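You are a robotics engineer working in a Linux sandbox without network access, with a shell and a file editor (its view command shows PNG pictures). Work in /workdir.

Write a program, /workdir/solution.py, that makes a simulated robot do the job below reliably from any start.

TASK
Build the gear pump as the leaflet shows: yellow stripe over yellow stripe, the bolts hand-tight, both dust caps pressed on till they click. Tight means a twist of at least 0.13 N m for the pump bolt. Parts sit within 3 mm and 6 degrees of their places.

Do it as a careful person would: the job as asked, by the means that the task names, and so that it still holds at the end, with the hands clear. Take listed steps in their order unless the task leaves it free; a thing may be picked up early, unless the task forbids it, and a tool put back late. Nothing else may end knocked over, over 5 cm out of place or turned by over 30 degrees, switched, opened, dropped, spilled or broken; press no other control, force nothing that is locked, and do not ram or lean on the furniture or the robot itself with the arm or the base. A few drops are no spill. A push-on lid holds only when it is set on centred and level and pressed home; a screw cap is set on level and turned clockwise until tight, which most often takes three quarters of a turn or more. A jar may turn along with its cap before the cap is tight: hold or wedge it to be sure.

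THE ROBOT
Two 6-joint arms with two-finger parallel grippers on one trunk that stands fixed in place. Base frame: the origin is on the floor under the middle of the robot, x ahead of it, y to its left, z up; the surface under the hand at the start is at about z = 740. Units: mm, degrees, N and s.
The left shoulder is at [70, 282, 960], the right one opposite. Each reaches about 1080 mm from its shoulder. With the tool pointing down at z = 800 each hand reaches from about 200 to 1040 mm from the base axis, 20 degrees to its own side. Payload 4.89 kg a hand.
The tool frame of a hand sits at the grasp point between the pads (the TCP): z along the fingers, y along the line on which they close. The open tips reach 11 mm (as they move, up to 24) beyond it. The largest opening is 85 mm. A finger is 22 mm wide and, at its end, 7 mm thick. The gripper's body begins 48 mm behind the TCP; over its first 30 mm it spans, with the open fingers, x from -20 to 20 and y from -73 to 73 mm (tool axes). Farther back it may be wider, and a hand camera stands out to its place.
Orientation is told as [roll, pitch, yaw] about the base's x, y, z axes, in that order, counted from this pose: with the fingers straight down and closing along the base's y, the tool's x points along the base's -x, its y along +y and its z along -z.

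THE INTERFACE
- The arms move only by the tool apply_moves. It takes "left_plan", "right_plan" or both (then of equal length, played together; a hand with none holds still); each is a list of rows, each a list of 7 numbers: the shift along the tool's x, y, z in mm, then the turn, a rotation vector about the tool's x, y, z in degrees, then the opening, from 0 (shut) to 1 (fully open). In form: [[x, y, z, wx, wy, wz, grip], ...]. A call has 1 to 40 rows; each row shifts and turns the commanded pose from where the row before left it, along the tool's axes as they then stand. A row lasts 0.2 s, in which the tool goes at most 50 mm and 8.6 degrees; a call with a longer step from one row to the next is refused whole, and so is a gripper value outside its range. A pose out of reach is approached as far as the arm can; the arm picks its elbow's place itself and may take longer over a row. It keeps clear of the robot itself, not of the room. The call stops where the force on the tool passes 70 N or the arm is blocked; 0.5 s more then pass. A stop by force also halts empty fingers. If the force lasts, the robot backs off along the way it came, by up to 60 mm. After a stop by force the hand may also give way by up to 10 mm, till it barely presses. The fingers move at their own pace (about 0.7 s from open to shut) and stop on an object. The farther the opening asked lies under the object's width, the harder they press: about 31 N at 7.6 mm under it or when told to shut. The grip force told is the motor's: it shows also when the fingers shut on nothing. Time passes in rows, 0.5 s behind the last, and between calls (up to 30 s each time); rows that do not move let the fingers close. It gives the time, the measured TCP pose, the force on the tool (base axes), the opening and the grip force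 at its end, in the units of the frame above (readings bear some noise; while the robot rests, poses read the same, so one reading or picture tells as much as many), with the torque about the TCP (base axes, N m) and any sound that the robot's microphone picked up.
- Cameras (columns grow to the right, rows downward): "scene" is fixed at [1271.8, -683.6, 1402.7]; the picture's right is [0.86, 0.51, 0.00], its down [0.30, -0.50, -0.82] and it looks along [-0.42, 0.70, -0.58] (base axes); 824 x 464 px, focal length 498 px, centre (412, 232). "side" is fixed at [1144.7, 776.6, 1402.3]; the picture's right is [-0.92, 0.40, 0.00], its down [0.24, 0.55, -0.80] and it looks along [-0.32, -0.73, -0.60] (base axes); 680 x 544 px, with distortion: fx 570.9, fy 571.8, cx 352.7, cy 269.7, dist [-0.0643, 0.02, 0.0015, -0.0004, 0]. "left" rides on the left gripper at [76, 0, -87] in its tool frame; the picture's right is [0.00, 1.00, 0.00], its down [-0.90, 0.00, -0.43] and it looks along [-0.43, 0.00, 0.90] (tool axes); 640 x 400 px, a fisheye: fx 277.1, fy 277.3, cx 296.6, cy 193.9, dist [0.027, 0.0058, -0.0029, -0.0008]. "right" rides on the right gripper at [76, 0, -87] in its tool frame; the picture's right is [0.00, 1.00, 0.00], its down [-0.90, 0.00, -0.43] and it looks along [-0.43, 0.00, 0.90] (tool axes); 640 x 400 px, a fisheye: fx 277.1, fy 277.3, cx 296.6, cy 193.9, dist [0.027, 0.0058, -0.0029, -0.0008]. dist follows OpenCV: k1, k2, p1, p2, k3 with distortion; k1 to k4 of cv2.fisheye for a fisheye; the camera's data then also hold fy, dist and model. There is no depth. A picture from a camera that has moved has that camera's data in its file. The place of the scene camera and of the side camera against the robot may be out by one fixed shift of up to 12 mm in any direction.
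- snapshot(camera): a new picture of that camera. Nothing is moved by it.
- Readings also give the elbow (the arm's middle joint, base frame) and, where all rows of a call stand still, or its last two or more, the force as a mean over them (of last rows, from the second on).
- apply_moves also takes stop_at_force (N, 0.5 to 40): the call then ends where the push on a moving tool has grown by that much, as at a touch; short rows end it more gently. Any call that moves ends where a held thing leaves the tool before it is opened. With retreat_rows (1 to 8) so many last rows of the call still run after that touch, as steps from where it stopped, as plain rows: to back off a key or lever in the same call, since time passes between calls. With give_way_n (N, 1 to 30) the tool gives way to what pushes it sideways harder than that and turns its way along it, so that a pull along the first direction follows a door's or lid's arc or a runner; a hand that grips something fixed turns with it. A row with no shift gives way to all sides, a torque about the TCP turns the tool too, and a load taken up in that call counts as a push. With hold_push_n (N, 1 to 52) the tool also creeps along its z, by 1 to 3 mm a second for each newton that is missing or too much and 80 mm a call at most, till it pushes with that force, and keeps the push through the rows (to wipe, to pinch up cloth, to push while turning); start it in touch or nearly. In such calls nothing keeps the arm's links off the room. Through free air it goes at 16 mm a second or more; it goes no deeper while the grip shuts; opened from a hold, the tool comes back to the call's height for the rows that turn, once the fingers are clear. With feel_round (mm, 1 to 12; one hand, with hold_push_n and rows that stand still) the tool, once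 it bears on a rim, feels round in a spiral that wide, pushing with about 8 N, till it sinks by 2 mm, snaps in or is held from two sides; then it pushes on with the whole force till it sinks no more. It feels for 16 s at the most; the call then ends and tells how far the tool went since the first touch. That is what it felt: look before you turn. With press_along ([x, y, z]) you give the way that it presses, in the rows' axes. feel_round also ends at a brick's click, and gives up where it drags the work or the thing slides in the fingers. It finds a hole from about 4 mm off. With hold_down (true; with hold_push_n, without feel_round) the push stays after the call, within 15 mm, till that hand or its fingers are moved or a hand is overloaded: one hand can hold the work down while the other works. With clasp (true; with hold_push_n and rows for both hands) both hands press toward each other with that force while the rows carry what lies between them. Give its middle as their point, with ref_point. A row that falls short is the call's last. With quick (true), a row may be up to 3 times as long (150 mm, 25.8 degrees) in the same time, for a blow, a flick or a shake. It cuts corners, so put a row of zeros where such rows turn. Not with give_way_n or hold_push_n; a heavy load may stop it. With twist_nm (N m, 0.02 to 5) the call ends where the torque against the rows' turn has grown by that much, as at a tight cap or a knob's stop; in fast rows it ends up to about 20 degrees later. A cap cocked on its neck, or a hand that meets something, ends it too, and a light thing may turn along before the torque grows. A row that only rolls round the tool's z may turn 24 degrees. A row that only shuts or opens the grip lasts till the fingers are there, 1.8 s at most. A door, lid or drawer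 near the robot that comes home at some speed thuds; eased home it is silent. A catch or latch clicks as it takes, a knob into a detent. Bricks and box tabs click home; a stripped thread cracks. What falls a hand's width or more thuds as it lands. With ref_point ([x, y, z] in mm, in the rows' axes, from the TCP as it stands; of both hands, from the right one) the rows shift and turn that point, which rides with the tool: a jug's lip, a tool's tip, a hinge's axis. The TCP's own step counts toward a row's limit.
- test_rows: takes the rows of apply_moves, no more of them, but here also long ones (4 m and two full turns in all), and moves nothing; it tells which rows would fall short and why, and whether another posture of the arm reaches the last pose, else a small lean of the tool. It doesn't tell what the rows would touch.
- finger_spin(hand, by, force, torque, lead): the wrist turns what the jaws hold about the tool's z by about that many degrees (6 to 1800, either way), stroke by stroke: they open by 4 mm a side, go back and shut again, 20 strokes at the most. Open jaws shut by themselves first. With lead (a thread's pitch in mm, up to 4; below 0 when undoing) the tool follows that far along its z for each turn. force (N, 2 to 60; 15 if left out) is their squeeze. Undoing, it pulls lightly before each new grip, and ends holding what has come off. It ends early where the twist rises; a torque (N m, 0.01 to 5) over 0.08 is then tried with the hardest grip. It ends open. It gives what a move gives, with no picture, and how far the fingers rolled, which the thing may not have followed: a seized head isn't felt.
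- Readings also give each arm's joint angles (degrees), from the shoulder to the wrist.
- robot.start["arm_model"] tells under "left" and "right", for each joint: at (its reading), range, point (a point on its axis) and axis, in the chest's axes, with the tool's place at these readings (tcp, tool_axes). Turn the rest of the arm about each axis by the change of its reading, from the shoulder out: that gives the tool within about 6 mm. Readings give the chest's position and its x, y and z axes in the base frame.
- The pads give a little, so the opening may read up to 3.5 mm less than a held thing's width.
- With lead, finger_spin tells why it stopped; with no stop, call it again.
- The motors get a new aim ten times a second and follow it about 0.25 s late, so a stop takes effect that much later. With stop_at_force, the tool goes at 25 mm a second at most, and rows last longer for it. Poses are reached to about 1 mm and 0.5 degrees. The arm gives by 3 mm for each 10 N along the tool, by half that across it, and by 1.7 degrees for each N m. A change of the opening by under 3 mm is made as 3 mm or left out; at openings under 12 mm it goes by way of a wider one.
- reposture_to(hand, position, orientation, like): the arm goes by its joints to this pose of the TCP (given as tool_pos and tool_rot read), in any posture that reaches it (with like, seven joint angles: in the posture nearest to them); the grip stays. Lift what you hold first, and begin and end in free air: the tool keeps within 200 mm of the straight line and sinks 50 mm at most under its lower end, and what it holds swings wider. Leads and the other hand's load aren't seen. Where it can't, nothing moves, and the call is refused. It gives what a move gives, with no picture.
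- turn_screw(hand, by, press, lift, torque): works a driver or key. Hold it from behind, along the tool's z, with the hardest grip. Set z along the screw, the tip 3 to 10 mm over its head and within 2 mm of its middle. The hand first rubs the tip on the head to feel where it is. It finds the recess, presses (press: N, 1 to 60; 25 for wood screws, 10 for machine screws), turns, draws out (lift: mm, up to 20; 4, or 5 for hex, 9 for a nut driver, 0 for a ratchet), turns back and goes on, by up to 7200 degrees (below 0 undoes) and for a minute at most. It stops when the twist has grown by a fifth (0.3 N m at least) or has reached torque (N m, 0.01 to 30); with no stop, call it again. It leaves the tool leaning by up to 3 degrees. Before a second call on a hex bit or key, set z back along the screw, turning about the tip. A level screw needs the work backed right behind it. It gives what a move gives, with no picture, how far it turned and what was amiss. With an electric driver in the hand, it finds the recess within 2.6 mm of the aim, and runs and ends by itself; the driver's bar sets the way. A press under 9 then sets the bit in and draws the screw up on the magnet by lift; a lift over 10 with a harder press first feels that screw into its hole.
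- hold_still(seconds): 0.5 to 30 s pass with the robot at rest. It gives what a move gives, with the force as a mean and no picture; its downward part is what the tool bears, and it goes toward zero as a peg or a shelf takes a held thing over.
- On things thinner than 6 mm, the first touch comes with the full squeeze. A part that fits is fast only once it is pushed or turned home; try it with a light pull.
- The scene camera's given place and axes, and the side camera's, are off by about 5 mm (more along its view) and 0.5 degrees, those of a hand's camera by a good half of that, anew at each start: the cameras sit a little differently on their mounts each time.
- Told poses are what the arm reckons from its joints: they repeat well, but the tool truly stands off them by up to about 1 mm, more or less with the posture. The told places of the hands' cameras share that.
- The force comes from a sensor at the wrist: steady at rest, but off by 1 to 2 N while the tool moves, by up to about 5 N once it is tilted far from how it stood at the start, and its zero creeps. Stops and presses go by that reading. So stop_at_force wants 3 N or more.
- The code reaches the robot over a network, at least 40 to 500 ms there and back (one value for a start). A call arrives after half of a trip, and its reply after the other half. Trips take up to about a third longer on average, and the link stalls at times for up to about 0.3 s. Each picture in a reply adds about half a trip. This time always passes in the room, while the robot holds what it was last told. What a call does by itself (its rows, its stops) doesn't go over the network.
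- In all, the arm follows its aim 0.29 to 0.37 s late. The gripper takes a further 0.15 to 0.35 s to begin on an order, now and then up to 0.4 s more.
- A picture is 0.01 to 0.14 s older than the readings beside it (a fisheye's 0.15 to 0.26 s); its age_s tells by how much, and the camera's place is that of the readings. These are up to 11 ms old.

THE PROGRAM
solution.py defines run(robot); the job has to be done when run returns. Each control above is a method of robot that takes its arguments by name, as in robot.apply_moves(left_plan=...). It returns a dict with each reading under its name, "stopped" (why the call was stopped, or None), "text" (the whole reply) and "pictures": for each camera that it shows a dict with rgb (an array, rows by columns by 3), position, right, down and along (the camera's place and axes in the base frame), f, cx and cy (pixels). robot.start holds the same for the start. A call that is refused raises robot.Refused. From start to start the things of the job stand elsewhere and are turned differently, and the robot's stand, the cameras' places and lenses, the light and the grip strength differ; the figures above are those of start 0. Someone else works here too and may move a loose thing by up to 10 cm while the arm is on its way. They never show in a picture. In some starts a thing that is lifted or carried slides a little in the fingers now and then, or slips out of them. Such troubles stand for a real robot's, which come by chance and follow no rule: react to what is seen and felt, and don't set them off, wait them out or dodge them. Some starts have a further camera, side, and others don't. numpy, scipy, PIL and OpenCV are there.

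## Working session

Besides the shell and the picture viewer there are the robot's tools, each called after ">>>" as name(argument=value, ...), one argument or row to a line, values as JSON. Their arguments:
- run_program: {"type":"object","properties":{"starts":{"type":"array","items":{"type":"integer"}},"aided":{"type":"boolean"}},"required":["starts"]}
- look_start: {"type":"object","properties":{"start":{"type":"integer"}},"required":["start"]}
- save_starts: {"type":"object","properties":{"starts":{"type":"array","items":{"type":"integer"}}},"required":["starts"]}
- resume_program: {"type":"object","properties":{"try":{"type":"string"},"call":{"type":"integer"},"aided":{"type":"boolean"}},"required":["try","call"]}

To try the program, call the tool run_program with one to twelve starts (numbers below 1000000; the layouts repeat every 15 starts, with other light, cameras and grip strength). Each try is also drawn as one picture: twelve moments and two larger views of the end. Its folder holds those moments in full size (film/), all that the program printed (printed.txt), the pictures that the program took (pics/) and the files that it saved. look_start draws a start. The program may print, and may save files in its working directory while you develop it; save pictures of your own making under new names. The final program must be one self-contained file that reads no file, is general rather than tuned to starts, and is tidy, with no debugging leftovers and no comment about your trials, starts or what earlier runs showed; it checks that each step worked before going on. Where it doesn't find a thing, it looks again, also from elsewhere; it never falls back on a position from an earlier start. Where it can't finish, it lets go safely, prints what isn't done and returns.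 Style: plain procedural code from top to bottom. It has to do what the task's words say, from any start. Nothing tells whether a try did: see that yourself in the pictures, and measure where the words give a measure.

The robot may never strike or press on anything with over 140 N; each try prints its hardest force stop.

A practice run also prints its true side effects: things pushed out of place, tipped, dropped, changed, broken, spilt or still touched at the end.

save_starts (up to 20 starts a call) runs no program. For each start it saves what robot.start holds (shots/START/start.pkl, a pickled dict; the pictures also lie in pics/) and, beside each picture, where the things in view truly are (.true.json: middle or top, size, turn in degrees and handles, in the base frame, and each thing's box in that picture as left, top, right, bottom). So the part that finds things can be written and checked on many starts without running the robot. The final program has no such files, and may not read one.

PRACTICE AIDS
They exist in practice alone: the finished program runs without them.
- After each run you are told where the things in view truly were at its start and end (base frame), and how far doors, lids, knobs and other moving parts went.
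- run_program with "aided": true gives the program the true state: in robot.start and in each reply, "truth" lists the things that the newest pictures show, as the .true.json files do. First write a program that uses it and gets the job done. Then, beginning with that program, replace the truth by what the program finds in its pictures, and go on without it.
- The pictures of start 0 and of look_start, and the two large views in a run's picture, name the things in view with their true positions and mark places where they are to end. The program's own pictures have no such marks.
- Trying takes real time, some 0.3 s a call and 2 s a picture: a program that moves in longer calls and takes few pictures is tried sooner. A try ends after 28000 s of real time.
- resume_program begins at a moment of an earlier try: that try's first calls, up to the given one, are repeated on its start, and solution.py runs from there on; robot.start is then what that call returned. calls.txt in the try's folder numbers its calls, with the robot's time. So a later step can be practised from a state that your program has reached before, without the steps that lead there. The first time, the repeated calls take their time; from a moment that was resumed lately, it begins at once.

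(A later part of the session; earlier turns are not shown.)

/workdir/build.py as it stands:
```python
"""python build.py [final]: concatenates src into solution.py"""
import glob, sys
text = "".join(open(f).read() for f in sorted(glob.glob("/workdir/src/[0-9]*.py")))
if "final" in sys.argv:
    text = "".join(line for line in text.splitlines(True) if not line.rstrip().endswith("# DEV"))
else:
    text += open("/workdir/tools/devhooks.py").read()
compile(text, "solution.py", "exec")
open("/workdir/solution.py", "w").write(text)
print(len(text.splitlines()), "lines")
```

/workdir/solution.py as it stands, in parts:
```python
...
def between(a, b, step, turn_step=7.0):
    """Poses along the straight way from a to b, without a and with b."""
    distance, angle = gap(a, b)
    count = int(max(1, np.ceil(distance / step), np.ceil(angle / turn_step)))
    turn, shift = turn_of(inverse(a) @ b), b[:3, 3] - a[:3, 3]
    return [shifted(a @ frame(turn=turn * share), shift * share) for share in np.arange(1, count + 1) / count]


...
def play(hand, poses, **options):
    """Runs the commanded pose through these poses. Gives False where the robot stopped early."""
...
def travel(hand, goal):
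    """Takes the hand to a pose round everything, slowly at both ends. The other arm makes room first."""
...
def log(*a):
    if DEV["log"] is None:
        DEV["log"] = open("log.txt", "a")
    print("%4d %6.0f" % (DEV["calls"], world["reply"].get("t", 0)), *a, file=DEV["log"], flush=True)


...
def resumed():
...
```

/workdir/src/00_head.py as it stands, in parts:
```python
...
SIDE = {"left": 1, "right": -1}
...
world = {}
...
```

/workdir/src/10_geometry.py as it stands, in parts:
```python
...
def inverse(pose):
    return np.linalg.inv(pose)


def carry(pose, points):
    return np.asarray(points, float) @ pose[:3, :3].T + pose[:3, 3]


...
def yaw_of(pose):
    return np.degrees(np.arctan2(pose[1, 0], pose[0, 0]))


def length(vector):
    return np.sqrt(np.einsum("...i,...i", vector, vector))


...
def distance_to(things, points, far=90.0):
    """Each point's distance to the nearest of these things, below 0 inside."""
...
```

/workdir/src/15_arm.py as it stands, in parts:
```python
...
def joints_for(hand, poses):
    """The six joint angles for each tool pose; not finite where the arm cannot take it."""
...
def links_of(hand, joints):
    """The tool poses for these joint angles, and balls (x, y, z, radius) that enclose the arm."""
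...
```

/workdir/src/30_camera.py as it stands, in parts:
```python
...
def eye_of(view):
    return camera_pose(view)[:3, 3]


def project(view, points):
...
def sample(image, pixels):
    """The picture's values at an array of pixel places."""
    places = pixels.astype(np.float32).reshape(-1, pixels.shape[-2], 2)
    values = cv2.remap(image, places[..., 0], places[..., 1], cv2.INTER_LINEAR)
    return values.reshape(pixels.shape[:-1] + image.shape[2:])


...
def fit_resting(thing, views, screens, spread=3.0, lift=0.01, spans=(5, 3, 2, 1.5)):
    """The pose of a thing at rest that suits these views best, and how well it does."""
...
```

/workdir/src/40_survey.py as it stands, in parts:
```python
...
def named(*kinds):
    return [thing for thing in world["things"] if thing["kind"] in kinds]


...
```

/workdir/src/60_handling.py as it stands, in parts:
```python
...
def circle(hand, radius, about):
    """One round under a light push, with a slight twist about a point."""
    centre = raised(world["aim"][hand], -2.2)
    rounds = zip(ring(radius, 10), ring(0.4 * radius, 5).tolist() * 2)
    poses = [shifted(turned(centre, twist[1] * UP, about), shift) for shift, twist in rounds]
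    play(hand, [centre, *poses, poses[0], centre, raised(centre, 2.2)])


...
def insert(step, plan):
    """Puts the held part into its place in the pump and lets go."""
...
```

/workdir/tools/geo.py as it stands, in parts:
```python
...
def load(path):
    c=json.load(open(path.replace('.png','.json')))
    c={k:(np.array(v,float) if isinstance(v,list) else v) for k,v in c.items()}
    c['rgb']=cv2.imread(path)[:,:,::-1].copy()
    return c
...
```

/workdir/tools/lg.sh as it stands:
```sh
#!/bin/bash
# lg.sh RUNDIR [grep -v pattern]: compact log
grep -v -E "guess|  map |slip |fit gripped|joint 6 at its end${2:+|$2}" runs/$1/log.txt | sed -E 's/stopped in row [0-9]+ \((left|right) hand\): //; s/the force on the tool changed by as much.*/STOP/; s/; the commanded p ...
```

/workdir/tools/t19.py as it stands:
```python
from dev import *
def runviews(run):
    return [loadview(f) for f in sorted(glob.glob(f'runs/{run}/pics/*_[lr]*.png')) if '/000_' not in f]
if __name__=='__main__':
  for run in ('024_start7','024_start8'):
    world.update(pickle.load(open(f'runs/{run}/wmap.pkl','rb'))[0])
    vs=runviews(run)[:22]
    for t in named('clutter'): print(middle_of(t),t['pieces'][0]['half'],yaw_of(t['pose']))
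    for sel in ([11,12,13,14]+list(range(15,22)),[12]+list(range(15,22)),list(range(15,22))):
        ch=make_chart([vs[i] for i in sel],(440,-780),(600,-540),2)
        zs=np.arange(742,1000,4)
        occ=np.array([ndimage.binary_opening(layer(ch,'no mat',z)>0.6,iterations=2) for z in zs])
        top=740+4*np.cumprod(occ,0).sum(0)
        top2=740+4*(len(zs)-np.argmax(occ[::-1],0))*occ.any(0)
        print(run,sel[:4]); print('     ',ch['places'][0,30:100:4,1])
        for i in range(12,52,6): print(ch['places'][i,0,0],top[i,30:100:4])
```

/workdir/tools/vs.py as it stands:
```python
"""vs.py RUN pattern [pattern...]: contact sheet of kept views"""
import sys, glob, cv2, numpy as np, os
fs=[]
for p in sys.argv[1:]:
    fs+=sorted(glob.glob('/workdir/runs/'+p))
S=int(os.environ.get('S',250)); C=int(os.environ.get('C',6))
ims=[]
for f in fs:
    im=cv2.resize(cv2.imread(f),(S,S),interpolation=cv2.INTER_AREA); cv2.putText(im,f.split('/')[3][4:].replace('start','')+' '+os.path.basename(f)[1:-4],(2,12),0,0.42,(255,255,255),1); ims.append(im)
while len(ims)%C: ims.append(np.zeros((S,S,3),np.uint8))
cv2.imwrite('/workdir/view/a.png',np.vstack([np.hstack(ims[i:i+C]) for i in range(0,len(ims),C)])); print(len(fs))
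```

```bash
cd /workdir && python - <<'E'
import sys; sys.path.insert(0,'/workdir/tools')
from why import *
s=pickle.load(open('runs/027_start21/s0275.pkl','rb')); world.update(s['state'])
J=joints_for('right',s['tool']); poses,arm=links_of('right',J[None]); L=named('leaflet')[0]
for t in world['things']:
    dd=distance_to([t],arm[0,:,:3],200.)-arm[0,:,3]; i=dd.argmin()
    if dd[i]<40: print(t['kind'],J.round(1),i,dd[i].round(1),arm[0,i], carry(inverse(t['pose']),arm[0,i,:3]), carry(t['pose'],[(-210,152.5,0),(210,152.5,0)]))
# all looks of the batch: least model room of the upper arm to the leaflet
rows=[]
for f in glob.glob('runs/02[47]_*/s0*.pkl'):
    s=pickle.load(open(f,'rb')); Ls=[t for t in s['state']['things'] if t['kind']=='leaflet']
    if not Ls: continue
    J=joints_for(s['hand'],s['tool']); arm=links_of(s['hand'],J[None])[1][0]
    dd=distance_to(Ls,arm[:12,:3],200.)-arm[:12,3]; i=dd.argmin()
    if dd[i]<22:
        c=carry(Ls[0]['pose'],np.clip(carry(inverse(Ls[0]['pose']),arm[i,:3]),(-210,-152.5,0),(210,152.5,0)))
        rows.append((round(dd[i],1),f[5:],i,(c-arm[i,:3]).round()*(1,-SIDE[s['hand']],1),J.round()[:3]))
for r in sorted(rows,key=lambda r:r[0])[:20]: print(*r)
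E
```

```text
leaflet [  2.   81.4  31.1 144.4  46.4 132.2] 11 18.6 [ 475.1  -267.36 1023.74   78.  ] [-303.9   155.78   23.67] [[ 464.09 -172.22 1009.07]
 [ 498.91  246.34 1009.07]]
tall rack [  2.   81.4  31.1 144.4  46.4 132.2] 33 38.5 [ 824.64 -259.11  866.22   44.  ] [-44.35 -74.2  126.22] [[ 597.9  -424.7   740.  ]
 [ 598.02   -4.7   740.  ]]
0.9 027_start16/s0173.pkl 11 [ 65.   1. -46.] [17. 77. 32.]
2.4 027_start23/s0327.pkl 11 [ 76.  17. -24.] [20. 80. 29.]
6.0 027_start18/s0293.pkl 11 [ 26.   1. -80.] [ 6. 72. 43.]
8.9 027_start26/s0353.pkl 11 [15. 86.  9.] [-1. 92. 14.]
9.1 027_start16/s0143.pkl 11 [ 54.  -0. -69.] [14. 74. 36.]
9.1 027_start15/s0657.pkl 11 [ 23.  12. -83.] [ 6. 72. 45.]
16.7 027_start15/s0367.pkl 11 [ 14.  37. -87.] [ 2. 71. 41.]
16.8 027_start26/s0349.pkl 11 [-6. 95. -3.] [-3. 86. 25.]
17.7 027_start21/s0492.pkl 11 [ 44.  12. -84.] [ 3. 72. 31.]
18.6 027_start21/s0275.pkl 11 [-11.  95. -15.] [ 2. 81. 31.]
19.6 027_start23/s0375.pkl 10 [ 47.  -2. -85.] [ 4. 70. 50.]
21.6 027_start22/s0541.pkl 11 [ 23.   0. -97.] [ 6. 70. 36.]
21.7 027_start29/s0124.pkl 11 [ 62.  -1. -78.] [17. 73. 42.]
22.0 027_start23/s0583.pkl 11 [ 55.  58. -59.] [14. 75. 36.]
```

```bash
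cd /workdir && cat > tools/t25.py <<'E'
import sys; sys.path.insert(0,'/workdir/tools')
from t19 import *
rows=[]
for run in sys.argv[1:]:
    world.update(pickle.load(open(f'runs/{run}/wmap.pkl','rb'))[0])
    vs=runviews(run)[:16]; L=named('leaflet')[0]
    print(run,L['pose'][:3,3],yaw_of(L['pose']),fit_resting(L,vs,[],4,spans=(2,))[1])
    ims=[]
    for sx in (-1,1):
        c=carry(L['pose'],[(210*sx,152.5,0)])
        cand=[]
        for v in vs:
            uv=project(v,c)[0]
            if 30<uv[0]<610 and 30<uv[1]<370 and sample(v['free'],uv[None,None])[0,0]>0: cand.append((length(eye_of(v)-c[0]),v,uv))
        for d,v,uv in sorted(cand,key=lambda x:x[0])[:2]:
            s=3; M=np.array([[s,0,-(uv[0]-50)*s],[0,s,-(uv[1]-50)*s]])
            im=cv2.warpAffine(np.ascontiguousarray(v['raw'][:,:,::-1]),M,(300,300),flags=cv2.INTER_CUBIC)
            e=np.vstack([[(x,152.5,0) for x in range(-210,211,5)],[(210*sx,y,0) for y in np.arange(152.5,-152,-5)]])
            for q in project(v,carry(L['pose'],e))@M[:,:2].T+M[:,2]: cv2.circle(im,(int(q[0]),int(q[1])),1,(255,0,255),-1)
            cv2.putText(im,'%s %d d%.0f'%(run[-2:],sx,d),(5,15),0,0.5,(0,255,255),1)
            ims.append(im)
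    rows.append(np.hstack((ims+[np.zeros((300,300,3),np.uint8)]*4)[:4]))
cv2.imwrite('/tmp/a.png',np.vstack(rows))
E
python tools/t25.py 027_start21 027_start16 027_start26
```

```text
027_start21 [557.49  30.74 877.  ] 85.24501467793972 0.724709784411277
027_start16 [554.28 -17.2  877.  ] 89.48627880937323 0.7080231596360629
027_start26 [547.51   2.62 877.  ] 90.07771086661353 0.7185332011892963
```

View /tmp/a.png

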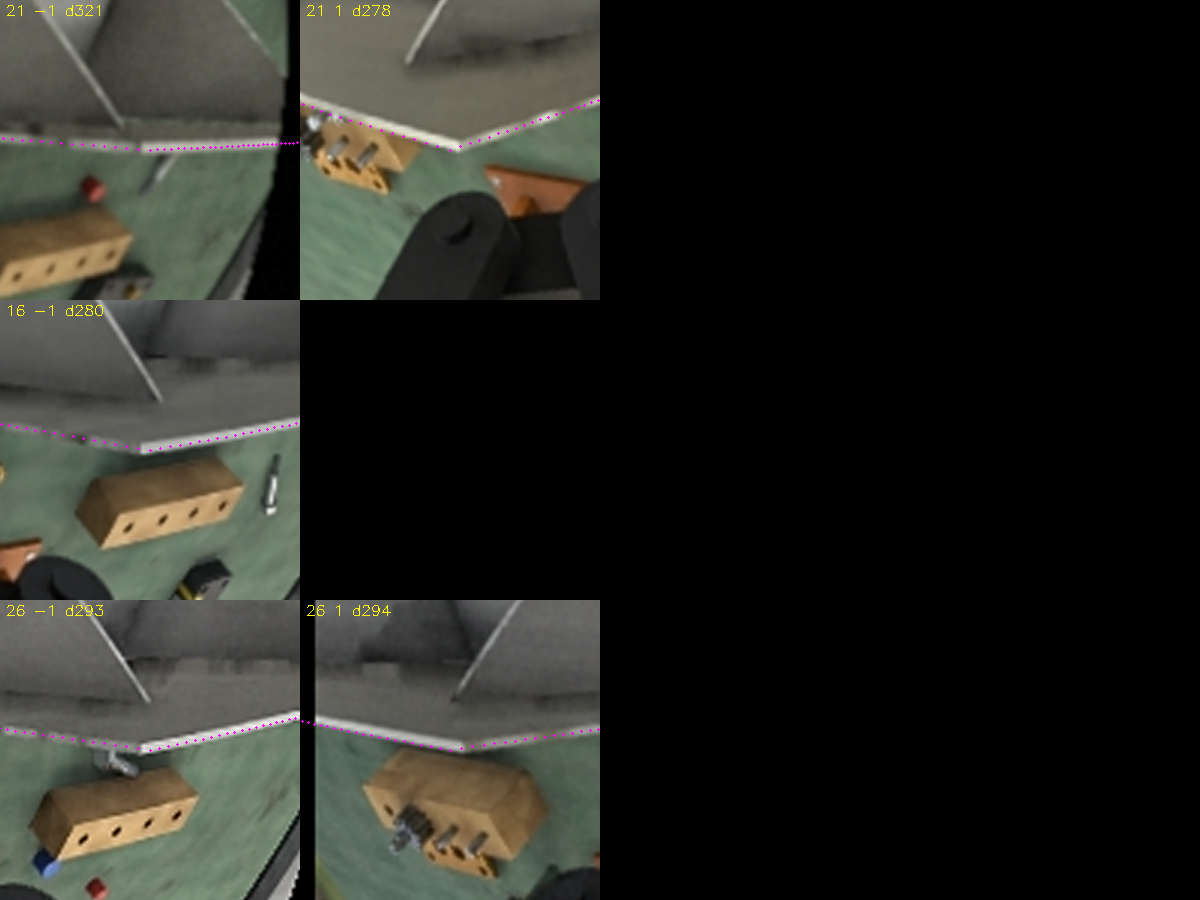

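```bash
cd /workdir && cat tools/x_probe.py; grep -E "STEP -1" runs/027_start21/log.txt runs/027_start26/log.txt; sed -n 268,276p runs/027_start21/calls.txt; python - <<'E'
import sys; sys.path.insert(0,'/workdir/tools')
from why import *
for f in ('027_start26/s0353','027_start26/s0349','027_start21/s0271','027_start21/s0275'):
    s=pickle.load(open(f'runs/{f}.pkl','rb')); print(s['hand'],s['tool'][:3,3],s['tool'][:3,2],joints_for(s['hand'],s['tool']))
E
```

```text
def probe(hand, name, J, things, start_room=25):
    J = np.array(J, float)
    down = np.array([0, 1, 0, 1, 0, 0.])
    def room(J):
        r = room_at(hand, J[None], hand_balls(0), world["things"])[:, 0]
        return r.min(), (["bench"] + [t["kind"] for t in world["things"]])[r.argmin()]
    while room(J)[0] > start_room and J[1] < 107:
        J = J + 0.2 * down
    try:
        travel(hand, links_of(hand, J[None])[0][0])
    except Trouble as e:
        log("skip", name, J, room(J), e)
        return
    J0 = J.copy()
    for k in range(60):
        J = J + (0.22 if things else 0.14) * down
        ok = play(hand, [links_of(hand, J[None])[0][0]], stop_at_force=8)
        j = np.array(world["reply"][hand + "_joint angles"])[[0, 1, 3, 4, 5, 6]]
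        leant = [k for k in world["reply"] if "leant" in k]
        if not ok or leant or room(j)[0] < -25:
            break
    P, B = links_of(hand, j[None])
    d = (distance_to(things, B[0, :, :3], 200.0) if things else B[0, :, 2] - 740)
    log("RES", name, hand, "room %.1f %s" % room(j), "dists", d[10:19] if things else "", "wrist z %.1f" % (B[0, 30, 2] - 740), "fore %.0f link %.0f" % (j[1] + j[2], j[3] - j[1] - j[2]), j.tolist(), world["reply"]["stopped"], leant)
    play(hand, between(world["aim"][hand], links_of(hand, J0[None])[0][0], 15))


def lower(hand, name, T, target):
    try:
        travel(hand, T)
    except Trouble as e:
        log("skip", name, e)
        return
    for k in range(50):
        ok = play(hand, [raised(world["aim"][hand], -1.6)], stop_at_force=8)
        leant = [k for k in world["reply"] if "leant" in k]
        if not ok or leant:
            break
    j = np.array(world["reply"][hand + "_joint angles"])[[0, 1, 3, 4, 5, 6]]
    log("RES", name, hand, j.tolist(), "tool", tool_pose(hand)[:3, 3], world["reply"]["stopped"], leant)
    play(hand, between(world["aim"][hand], T, 15))


def build():
    saved = pickle.load(open("/workdir/data/map3.pkl", "rb"))
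    world["things"] = [t for t in saved["things"] if t["kind"] != "clutter"]
    leaf = named("leaflet")
    world["grip"] = {"left": 0, "right": 0}
    park("left"), park("right")
    hand = "right"
    for dy in (-408, -420):
        travel(hand, shifted(pointing(0, 0), (502, dy, 1040)))
        feel(hand, raised(world["aim"][hand], -150), 3, 3)
        log("bottle", "touched", tool_pose(hand)[:3, 3] - 24 * UP)
        glide(hand, shifted(pointing(0, 0), (502, dy, 1040)))
    for heading, elbow in ((0, 14), (3, 14), (5, 14), (6.5, 14), (8, 14), (-6, 14)):
        J = np.array([heading, 80, elbow, 170 + elbow, 90, 0.])
        travel(hand, links_of(hand, J[None])[0][0])
        J0 = J.copy()
        for k in range(60):
            J = J + 0.25 * np.array([0, 1, 0, 1, 0, 0.])
            ok = play(hand, [links_of(hand, J[None])[0][0]], stop_at_force=8)
            leant = [k for k in world["reply"] if "leant" in k]
            if not ok or leant or J[1] > 93:
                break
        log("RES bottle", np.array(world["reply"][hand + "_joint angles"])[[0, 1, 3, 4, 5, 6]].tolist(), world["reply"]["right_elbow"], world["reply"]["stopped"], leant)
        play(hand, between(world["aim"][hand], links_of(hand, J0[None])[0][0], 15))
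    hand = "left"
    top = carry(leaf[0]["pose"], (0, 152.5, 0))
    log("leaf", top, carry(leaf[0]["pose"], [(-210, 152.5, 0), (210, 152.5, 0)]).ravel())
    for name, link, swing, ball, dx in (("cap down", 90, 90, 30, 0), ("link 55", 55, 90, 30, -15), ("link 0 w1", 0, 160, 30, 0), ("link 0 mid", 0, 160, 30, -50), ("link 0 hub", 0, 160, 30, -100)):
        J = np.array([0, 15, 120, 135 + link, swing, 0.])
        T, B = links_of(hand, J[None])
        T = shifted(T[0], (top[0] + dx - B[0, 30, 0], 0, 1005 + 90 - B[0, 30, 2]))
        lower(hand, name, T, None)
runs/027_start21/log.txt: 105    188 STEP -1 bushing cpu 26
runs/027_start26/log.txt: 105    207 STEP -1 bushing cpu 28
268 532.7 s snapshot
269 535.7 s apply_moves
270 536.9 s hold_still
271 537.0 s snapshot
272 539.3 s apply_moves
273 540.7 s apply_moves
274 541.8 s hold_still
275 542.0 s snapshot
276 544.0 s apply_moves
right [1030.2 -115.6  769.6] [ 0.33  0.8  -0.5 ] [ -1.48  91.88  14.1  137.87  36.2  127.58]
right [1022.5 -134.   781. ] [ 0.33  0.8  -0.5 ] [ -2.7   85.92  24.85 141.31  35.49 125.87]
right [1001.2 -101.7  789.7] [ 0.36  0.7  -0.62] [  0.99  77.57  37.15 145.72  46.04 131.12]
right [1009.1  -85.7  778.5] [ 0.36  0.7  -0.61] [  2.01  81.37  31.06 144.43  46.42 132.19]
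```

```bash
cd /workdir && cat > tools/x_side.py <<'E'


def build():
    resumed()
    hand = "left" if named("leaflet")[0]["pose"][1, 3] < 0 else "right"
    L = named("leaflet")
    world["grip"] = {"left": 0, "right": 0}
    for lift, h0 in ((74, -1), (77, -2), (80, -2.6), (83, -2.6), (86, -2.6)) if hand == "left" else ((74, -1), (78, -1), (81, -1), (85, -1), (90, -1)):
        J = np.array([h0, lift, 14, 104 + lift, 90, 0.])
        J0 = J.copy()
        try:
            travel(hand, links_of(hand, (J - [0, 8, 0, 8, 0, 0])[None])[0][0])
            play(hand, between(world["aim"][hand], links_of(hand, J[None])[0][0], 10))
        except Trouble as e:
            log("skip", e)
            continue
        for k in range(60):
            leant = [k for k in world["reply"] if "leant" in k]
            if leant:
                break
            J = J + (0.2, 0, 0, 0, 0, 0)
            play(hand, [links_of(hand, J[None])[0][0]])
        j = np.array(world["reply"][hand + "_joint angles"])[[0, 1, 3, 4, 5, 6]]
        arm = links_of(hand, j[None])[1][0]
        c = carry(L[0]["pose"], np.clip(carry(inverse(L[0]["pose"]), arm[11, :3]), (-210, -152.5, 0), (210, 152.5, 0)))
        log("RES", hand, k, j, world["reply"][hand + "_elbow"], arm[11, :3], "offset", (c - arm[11, :3]) * (1, -SIDE[hand], 1), "%.1f" % length(c - arm[11, :3]), leant)
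        play(hand, between(world["aim"][hand], links_of(hand, J0[None])[0][0], 10) + between(links_of(hand, J0[None])[0][0], links_of(hand, (J0 - [0, 8, 0, 8, 0, 0])[None])[0][0], 15))
E
python build.py; cat tools/x_side.py >> solution.py; echo '{"resume": "/workdir/runs/027_start21/wmap.pkl /workdir/runs/027_start16/wmap.pkl"}' > dev.json; grep "STEP -1" runs/027_start16/log.txt
```

```text
1986 lines
 106    202 STEP -1 bushing cpu 28
```

>>> resume_program(
  try="027_start21",
  call=105,
  aided=true,
)

```text
start 21: the program ran to its end; ended at 475 s after 249 calls; force stops 0; side effects: none; picture: runs/028_start21/film.png
truly, at the start (base frame, mm): bronze bushing middle [612.0, -270.0, 750.0], turned 121.0 degrees; bronze bushing middle [935.0, -238.0, 750.0], turned -169.0 degrees; bronze bushing middle [686.0, -256.0, 750.0], turned -173.0 degrees; bronze bushing middle [742.0, -68.0, 750.0], turned -171.0 degrees; dowel pin middle [750.0, -181.0, 799.0], turned 90.0 degrees; dowel pin middle [750.0, -141.0, 799.0], turned 90.0 degrees; drive gear middle [698.0, -149.0, 790.0], turned 71.0 degrees; idler gear middle [750.0, -231.0, 813.0], turned 90.0 degrees; wear plate middle [838.0, -290.0, 753.0], turned 90.0 degrees; gear housing middle [1053.0, -93.0, 751.0], turned -27.0 degrees; pump cover middle [865.0, 383.0, 761.0], turned 80.0 degrees; blue dust cap middle [732.0, -24.0, 749.0], turned 123.0 degrees; red dust cap middle [716.0, 240.0, 749.0], turned -109.0 degrees; pump bolt middle [940.0, 98.0, 747.0], turned -156.0 degrees; pump bolt middle [686.0, 50.0, 747.0], turned 169.0 degrees; pump bolt middle [1025.0, 253.0, 747.0], turned 53.0 degrees
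truly, at the end (base frame, mm): bronze bushing middle [612.0, -270.0, 750.0], turned 121.0 degrees; bronze bushing middle [935.0, -238.0, 750.0], turned -169.0 degrees; bronze bushing middle [686.0, -256.0, 750.0], turned -173.0 degrees; bronze bushing middle [742.0, -68.0, 750.0], turned -171.0 degrees; dowel pin middle [750.0, -181.0, 799.0], turned 90.0 degrees; dowel pin middle [750.0, -141.0, 799.0], turned 90.0 degrees; drive gear middle [698.0, -149.0, 790.0], turned 71.0 degrees; idler gear middle [750.0, -231.0, 813.0], turned 90.0 degrees; wear plate middle [838.0, -290.0, 753.0], turned 90.0 degrees; gear housing middle [1053.0, -93.0, 751.0], turned -27.0 degrees; pump cover middle [865.0, 383.0, 761.0], turned 80.0 degrees; blue dust cap middle [732.0, -24.0, 749.0], turned 123.0 degrees; red dust cap middle [716.0, 240.0, 749.0], turned -109.0 degrees; pump bolt middle [940.0, 98.0, 747.0], turned -156.0 degrees; pump bolt middle [686.0, 50.0, 747.0], turned 169.0 degrees; pump bolt middle [1025.0, 253.0, 747.0], turned 53.0 degrees
Not done: bushing, bushing, dowel, dowel, wear plate, idler gear, drive gear, housing, bushing, bushing, cover, bolt, bolt, bolt, bolt, red cap, blue cap
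```

>>> resume_program(
  try="027_start16",
  call=106,
  aided=true,
)

```text
start 16: the program ran to its end; ended at 476 s after 202 calls; force stops 0; side effects: none; picture: runs/029_start16/film.png
truly, at the start (base frame, mm): bronze bushing middle [714.0, -25.0, 750.0], turned -63.0 degrees; bronze bushing middle [675.0, -264.0, 750.0], turned -144.0 degrees; bronze bushing middle [971.0, -20.0, 750.0], turned 151.0 degrees; bronze bushing middle [669.0, -82.0, 750.0], turned -86.0 degrees; dowel pin middle [750.0, -181.0, 799.0], turned 90.0 degrees; dowel pin middle [750.0, -141.0, 799.0], turned 90.0 degrees; drive gear middle [911.0, -225.0, 790.0], turned -85.0 degrees; idler gear middle [750.0, -231.0, 813.0], turned 90.0 degrees; wear plate middle [838.0, -290.0, 753.0], turned 90.0 degrees; gear housing middle [1087.0, 161.0, 751.0], turned -118.0 degrees; pump cover middle [963.0, 398.0, 761.0], turned 0.0 degrees; blue dust cap middle [702.0, 229.0, 749.0], turned 68.0 degrees; red dust cap middle [678.0, 186.0, 749.0], turned -62.0 degrees; pump bolt middle [794.0, -45.0, 747.0], turned -177.0 degrees; pump bolt middle [995.0, 43.0, 747.0], turned 132.0 degrees; pump bolt middle [647.0, 271.0, 747.0], turned 156.0 degrees
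truly, at the end (base frame, mm): bronze bushing middle [714.0, -25.0, 750.0], turned -63.0 degrees; bronze bushing middle [675.0, -264.0, 750.0], turned -144.0 degrees; bronze bushing middle [971.0, -20.0, 750.0], turned 151.0 degrees; bronze bushing middle [731.0, -58.0, 750.0], turned 127.0 degrees; dowel pin middle [750.0, -181.0, 799.0], turned 90.0 degrees; dowel pin middle [750.0, -141.0, 799.0], turned 90.0 degrees; drive gear middle [911.0, -225.0, 790.0], turned -85.0 degrees; idler gear middle [750.0, -231.0, 813.0], turned 90.0 degrees; wear plate middle [838.0, -290.0, 753.0], turned 90.0 degrees; gear housing middle [1087.0, 161.0, 751.0], turned -118.0 degrees; pump cover middle [963.0, 398.0, 761.0], turned 0.0 degrees; blue dust cap middle [702.0, 229.0, 749.0], turned 68.0 degrees; red dust cap middle [714.0, 198.0, 749.0], turned -95.0 degrees; pump bolt middle [794.0, -45.0, 747.0], turned -177.0 degrees; pump bolt middle [995.0, 43.0, 747.0], turned 132.0 degrees; pump bolt middle [693.0, 384.0, 748.0], turned -103.0 degrees
Not done: bushing, bushing, dowel, dowel, wear plate, idler gear, drive gear, housing, bushing, bushing, cover, bolt, bolt, bolt, bolt, red cap, blue cap
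```

```bash
cd /workdir && grep -h -E "RES|skip" runs/028_*/log.txt runs/029_*/log.txt | cut -c1-220
```

```text
 169    260 RES right 59 [ 10.9  73.1  15.7 178.8  90.1   0. ] [458.0, -336.1, 1083.1] [ 433.21 -207.59 1083.55] offset [ 30.88  35.38 -74.48] 88.0 []
 193    292 RES right 20 [  3.1  77.9  14.4 182.4  90.1   0. ] [475.1, -391.2, 1048.9] [ 467.49 -259.73 1049.09] offset [ -3.4   87.51 -40.02] 96.3 ['the right upper arm leant on something, up to 8 N']
 224    326 RES right 27 [  4.5  80.8  14.5 185.3  90.3   0. ] [478.1, -380.2, 1028.0] [ 467.41 -249.51 1027.95] offset [ -3.32  77.29 -18.88] 79.6 ['the right upper arm leant on something, up to 6 N']
 287    392 RES right 59 [ 11.3  84.8  14.4 189.2  90.7   0.1] [473.9, -330.2, 999.0] [ 448.01 -201.74  998.52] offset [17.25 29.42  8.52] 35.2 []
 351    461 RES right 59 [ 11.1  89.2  15.6 194.8  90.    0.1] [476.0, -330.8, 966.0] [ 450.44 -202.77  965.93] offset [29.5  29.23 15.58] 44.4 []
 110    219 RES right 1 [ -0.8  73.9  14.2 177.8  90.3   0.2] [468.0, -418.1, 1077.8] [ 470.22 -287.71 1077.86] offset [ -6.13 115.5  -68.79] 134.6 ['the right upper arm leant on something, up to 6 N']
 113    227 skip the arm was blocked
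 176    301 RES right 59 [ 11.1  79.9  16.2 186.   90.   -0.1] [469.1, -332.7, 1034.9] [ 444.02 -204.03 1034.53] offset [ 20.07  31.81 -25.46] 45.4 []
 240    382 RES right 59 [ 11.2  85.3  13.6 189.2  90.1   0.3] [474.1, -331.0, 995.1] [ 448.7  -202.36  994.82] offset [18.34 29.89  9.12] 36.2 []
 304    463 RES right 59 [ 11.2  88.8  16.2 194.8  90.3   0.2] [474.8, -329.9, 969.0] [ 450.01 -202.1   968.9 ] offset [28.53 28.67 15.05] 43.2 []
```

```bash
cd /workdir && cat tools/t10.py
```

```text
from t4 import *
def scene(s):
    world.update(pickle.load(open(f'data/map{s}.pkl','rb'))); P=truepump(s)
    keep=[t for t in world['things'] if t['kind'] in('leaflet','leaflet foot','clutter','bolt')]
    if P[0,3]==860: keep=[t for t in keep if t['kind']!='clutter']+[dict(t,pose=shifted(t['pose'],(0,P[1,3]+100,0))) for t in pickle.load(open('data/clutter7.pkl','rb'))]
    T=[make_thing('base',P),make_thing('tall rack',P@flat(-213,110,0)),make_thing('low rack',P@flat(200,90,0))]; world['things']=keep+T
    for t in truths(s):
        k=t['name']
        if k in COUNTS and k!='bolt':
            T.append(candidate(k,'upright',740+SHELVES.get(k,0),flat(*t['centre'][:2],740+SHELVES.get(k,0),t['yaw'])))
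            if k=='wear plate': T.append(make_thing('plate stand',flat(*t['centre'][:2],740,t['yaw'])))
    world['things']=keep+T; world['pump']={h:P for h in SIDE}; world['cover shift']=np.eye(4); world['steps']=list(STEPS)
    world['aim']={h:flat(600,520*SIDE[h],1090)@DOWN for h in SIDE}
STAT=[]
def desc(T):
    j=T[:3,2]; return f"tilt {np.degrees(np.arccos(-j[2]))*(-1 if T[2,0]>0 else 1):.0f}"
def sim(th0,step):
    o=''
    try:
      for k in range(5):
        t1=time.time(); th,p=plan_move(th0,step); h=p['hand']
        if 'shift' in p:
            o+=f" DRAG {h[0]}{p['shift'][:2].round()}/{p['cost']:.1f},{p['onward']:.1f}({time.time()-t1:.0f}s)"; th['pose']=shifted(th['pose'],p['shift'])
            if not step: break
            if find_route(h,world['aim'][h],p['tool']@frame((0,0,-55)),hand_balls(0),obstacles(h),False) is None: o+=' NOROUTE0'
            continue
        g=p['grip']
        o+=(' ['+th['kind']+']' if th is not th0 else '')+f" {h[0]}{desc(p['from']@g['tool'])[4:]}/{p['cost']:.1f}"+('>' if p['way'] else '')+(f'({time.time()-t1:.0f}s)' if time.time()-t1>3.5 else '')
        a=p['from']@g['tool']@frame((0,0,-55)); r=find_route(h,world['aim'][h],a,hand_balls(g['open']),obstacles(h),False)
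        if r is None: o+=' NOROUTE1'
        b=raised(p['to'],25 if p['way'] else step[2]-step[1][2]+10)@g['tool']
        sk=carry(inverse(g['tool']),skin_of(th['kind'])); balls=np.vstack([hand_balls(g['width']),np.c_[sk,0*sk[:,0]]])
        st=raised(p['from']@g['tool'],20 if th['floor']<760 else 50)
        if not np.isfinite(joints_for(h,st)).all(): st=a
        t1=time.time(); r=find_route(h,st,b,balls,obstacles(h,th),True); t1=time.time()-t1
        if r is None: o+=' NOROUTE2'
        else:
            def expo(r):
                if r is None: return 0,0
                d=length(np.diff(r[:,:3,3],axis=0)); z=(r[1:,2,:3]@sk.T+r[1:,2,3:]).min(1)-740; return d.sum(),d[z>40].sum()
            STAT.append((*expo(r),*expo(find_route(h,st,b,balls,obstacles(h,th),False)),t1))
        world['aim'][h]=raised(b,20) if np.isfinite(joints_for(h,raised(b,20))).all() else b
        if p['way']: th.update(pose=p['to'],way=p['way'],floor=740)
        if th is th0 and (not p['way'] or not step): break
    except Trouble as e: o+=' TROUBLE '+str(e)
    return o
if __name__=='__main__':
  for s in map(int,sys.argv[1:]):
    scene(s); out=[]; t0=time.time()
    for th in loose(*COUNTS):
        for k in range(4):
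            if th['floor']==740 and gets_out_of_reach(th): out.append('EARLY '+th['kind']+sim(th,None))
    for step in STEPS:
        th=min(loose(step[0]),key=lambda t:least_cost(pick_options(t)))
        o=step[0]+sim(th,step); world['steps'].pop(0)
        th.update(pose=seat_pose('left',step),fitted=True,way='upright')
        if any(k in o for k in('>','NO','TROU','(')) or float(o.split('/')[-1])>5: out.append(o)
        if step[0]=='bolt': th['pose']=raised(th['pose'],-6)
    print(s,f'{time.time()-t0:.0f}s',np.mean(STAT,0).round(1),'; '.join(out),flush=True); STAT.clear()
```

```bash
cd /workdir && W=140 tools/lg.sh 027_start29 "felt left|in hand|circle|touch" | sed -n 9,34p; python tools/vs.py '027_start29/v01[3-8]*'; ls runs/027_start29/v01[3-8]*
```

```text
 120 245 close in 22 lying [976.34 19.58 747.78] moved 3.1 0.7 true [976. 21. 747.]
 122 250 gripped 9.3 [-0.5 -1.4 0.4]
 130 270 STEP 0 bushing cpu 50
 130 270 plan bushing [871.64 -197.47 750.] right tilt 10 cost 1.8 None [860.29 -16.21 789.85]
 134 288 not seen [871.64 -197.47 750.] true [871. -196. 750.]
 152 316 plan bushing [870.92 -196.75 750.] right tilt 10 cost 1.6 None [860.29 -16.21 789.85]
 155 323 close in 55.0 upright [870.92 -196.75 750.] moved 0.0 0.0 true [871. -196. 750.]
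 158 328 close in 22 upright [870.92 -196.75 750.] moved 0.0 0.0 true [871. -196. 750.]
 160 332 gripped 19.7 [-0.1 -0.4 -1.]
 174 355 STEP 1 bushing cpu 59
 174 355 plan bushing [940.81 -194.96 750.] right tilt 20 cost 2.0 None [860.33 14.79 789.85]
 177 364 close in 55.0 upright [940.07 -194.04 750.] moved 1.2 0.0 true [940. -194. 750.]
 180 368 close in 22 upright [940.07 -194.04 750.] moved 1.2 0.0 true [955. -248. 750.]
 182 372 gripped 0.0 [0.1 -0.1 -0.9]
 202 404 TROUBLE the fingers missed the bushing @ place_part>move_part>pick
 203 406 plan bushing [955.73 -248.91 750.] right tilt 20 cost 2.1 None [860.33 14.79 789.85]
 206 413 close in 55.0 upright [955.58 -248.67 750.] moved 0.3 0.0 true [955. -248. 750.]
 209 418 close in 22 upright [955.68 -248.44 750.] moved 0.5 0.0 true [955. -248. 750.]
 211 422 gripped 20.0 [-0.2 -0.4 -1.1]
 225 447 STEP 2 dowel cpu 65
 225 447 plan dowel [749.74 -142.35 799.] right tilt 20 cost 1.6 None [860.25 -46.71 789.85]
 228 457 close in 55.0 upright [750.56 -141.09 799.] moved 1.5 0.0 true [750. -141. 799.]
 231 461 close in 22 upright [750.62 -141.48 799.] moved 1.2 0.0 true [750. -141. 799.]
 233 466 gripped 8.1 [-1.4 0.4 0.4]
 243 484 !! apply_moves stopped: it sank and bears again, or is held from two sides
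 248 507 STEP 3 dowel cpu 69
9
runs/027_start29/v0134_lost_bushing.jpg
runs/027_start29/v0152_found0_bushing.jpg
runs/027_start29/v0152_found1_bushing.jpg
runs/027_start29/v0152_found2_bushing.jpg
runs/027_start29/v0155_lost_bushing.jpg
runs/027_start29/v0158_lost_bushing.jpg
runs/027_start29/v0166_held_bushing.jpg
runs/027_start29/v0177_spot_bushing.jpg
runs/027_start29/v0180_lost_bushing.jpg
```

```bash
cd /workdir && cat tools/vs.py
```

```text
"""vs.py RUN pattern [pattern...]: contact sheet of kept views"""
import sys, glob, cv2, numpy as np, os
fs=[]
for p in sys.argv[1:]:
    fs+=sorted(glob.glob('/workdir/runs/'+p))
S=int(os.environ.get('S',250)); C=int(os.environ.get('C',6))
ims=[]
for f in fs:
    im=cv2.resize(cv2.imread(f),(S,S),interpolation=cv2.INTER_AREA); cv2.putText(im,f.split('/')[3][4:].replace('start','')+' '+os.path.basename(f)[1:-4],(2,12),0,0.42,(255,255,255),1); ims.append(im)
while len(ims)%C: ims.append(np.zeros((S,S,3),np.uint8))
cv2.imwrite('/workdir/view/a.png',np.vstack([np.hstack(ims[i:i+C]) for i in range(0,len(ims),C)])); print(len(fs))
```

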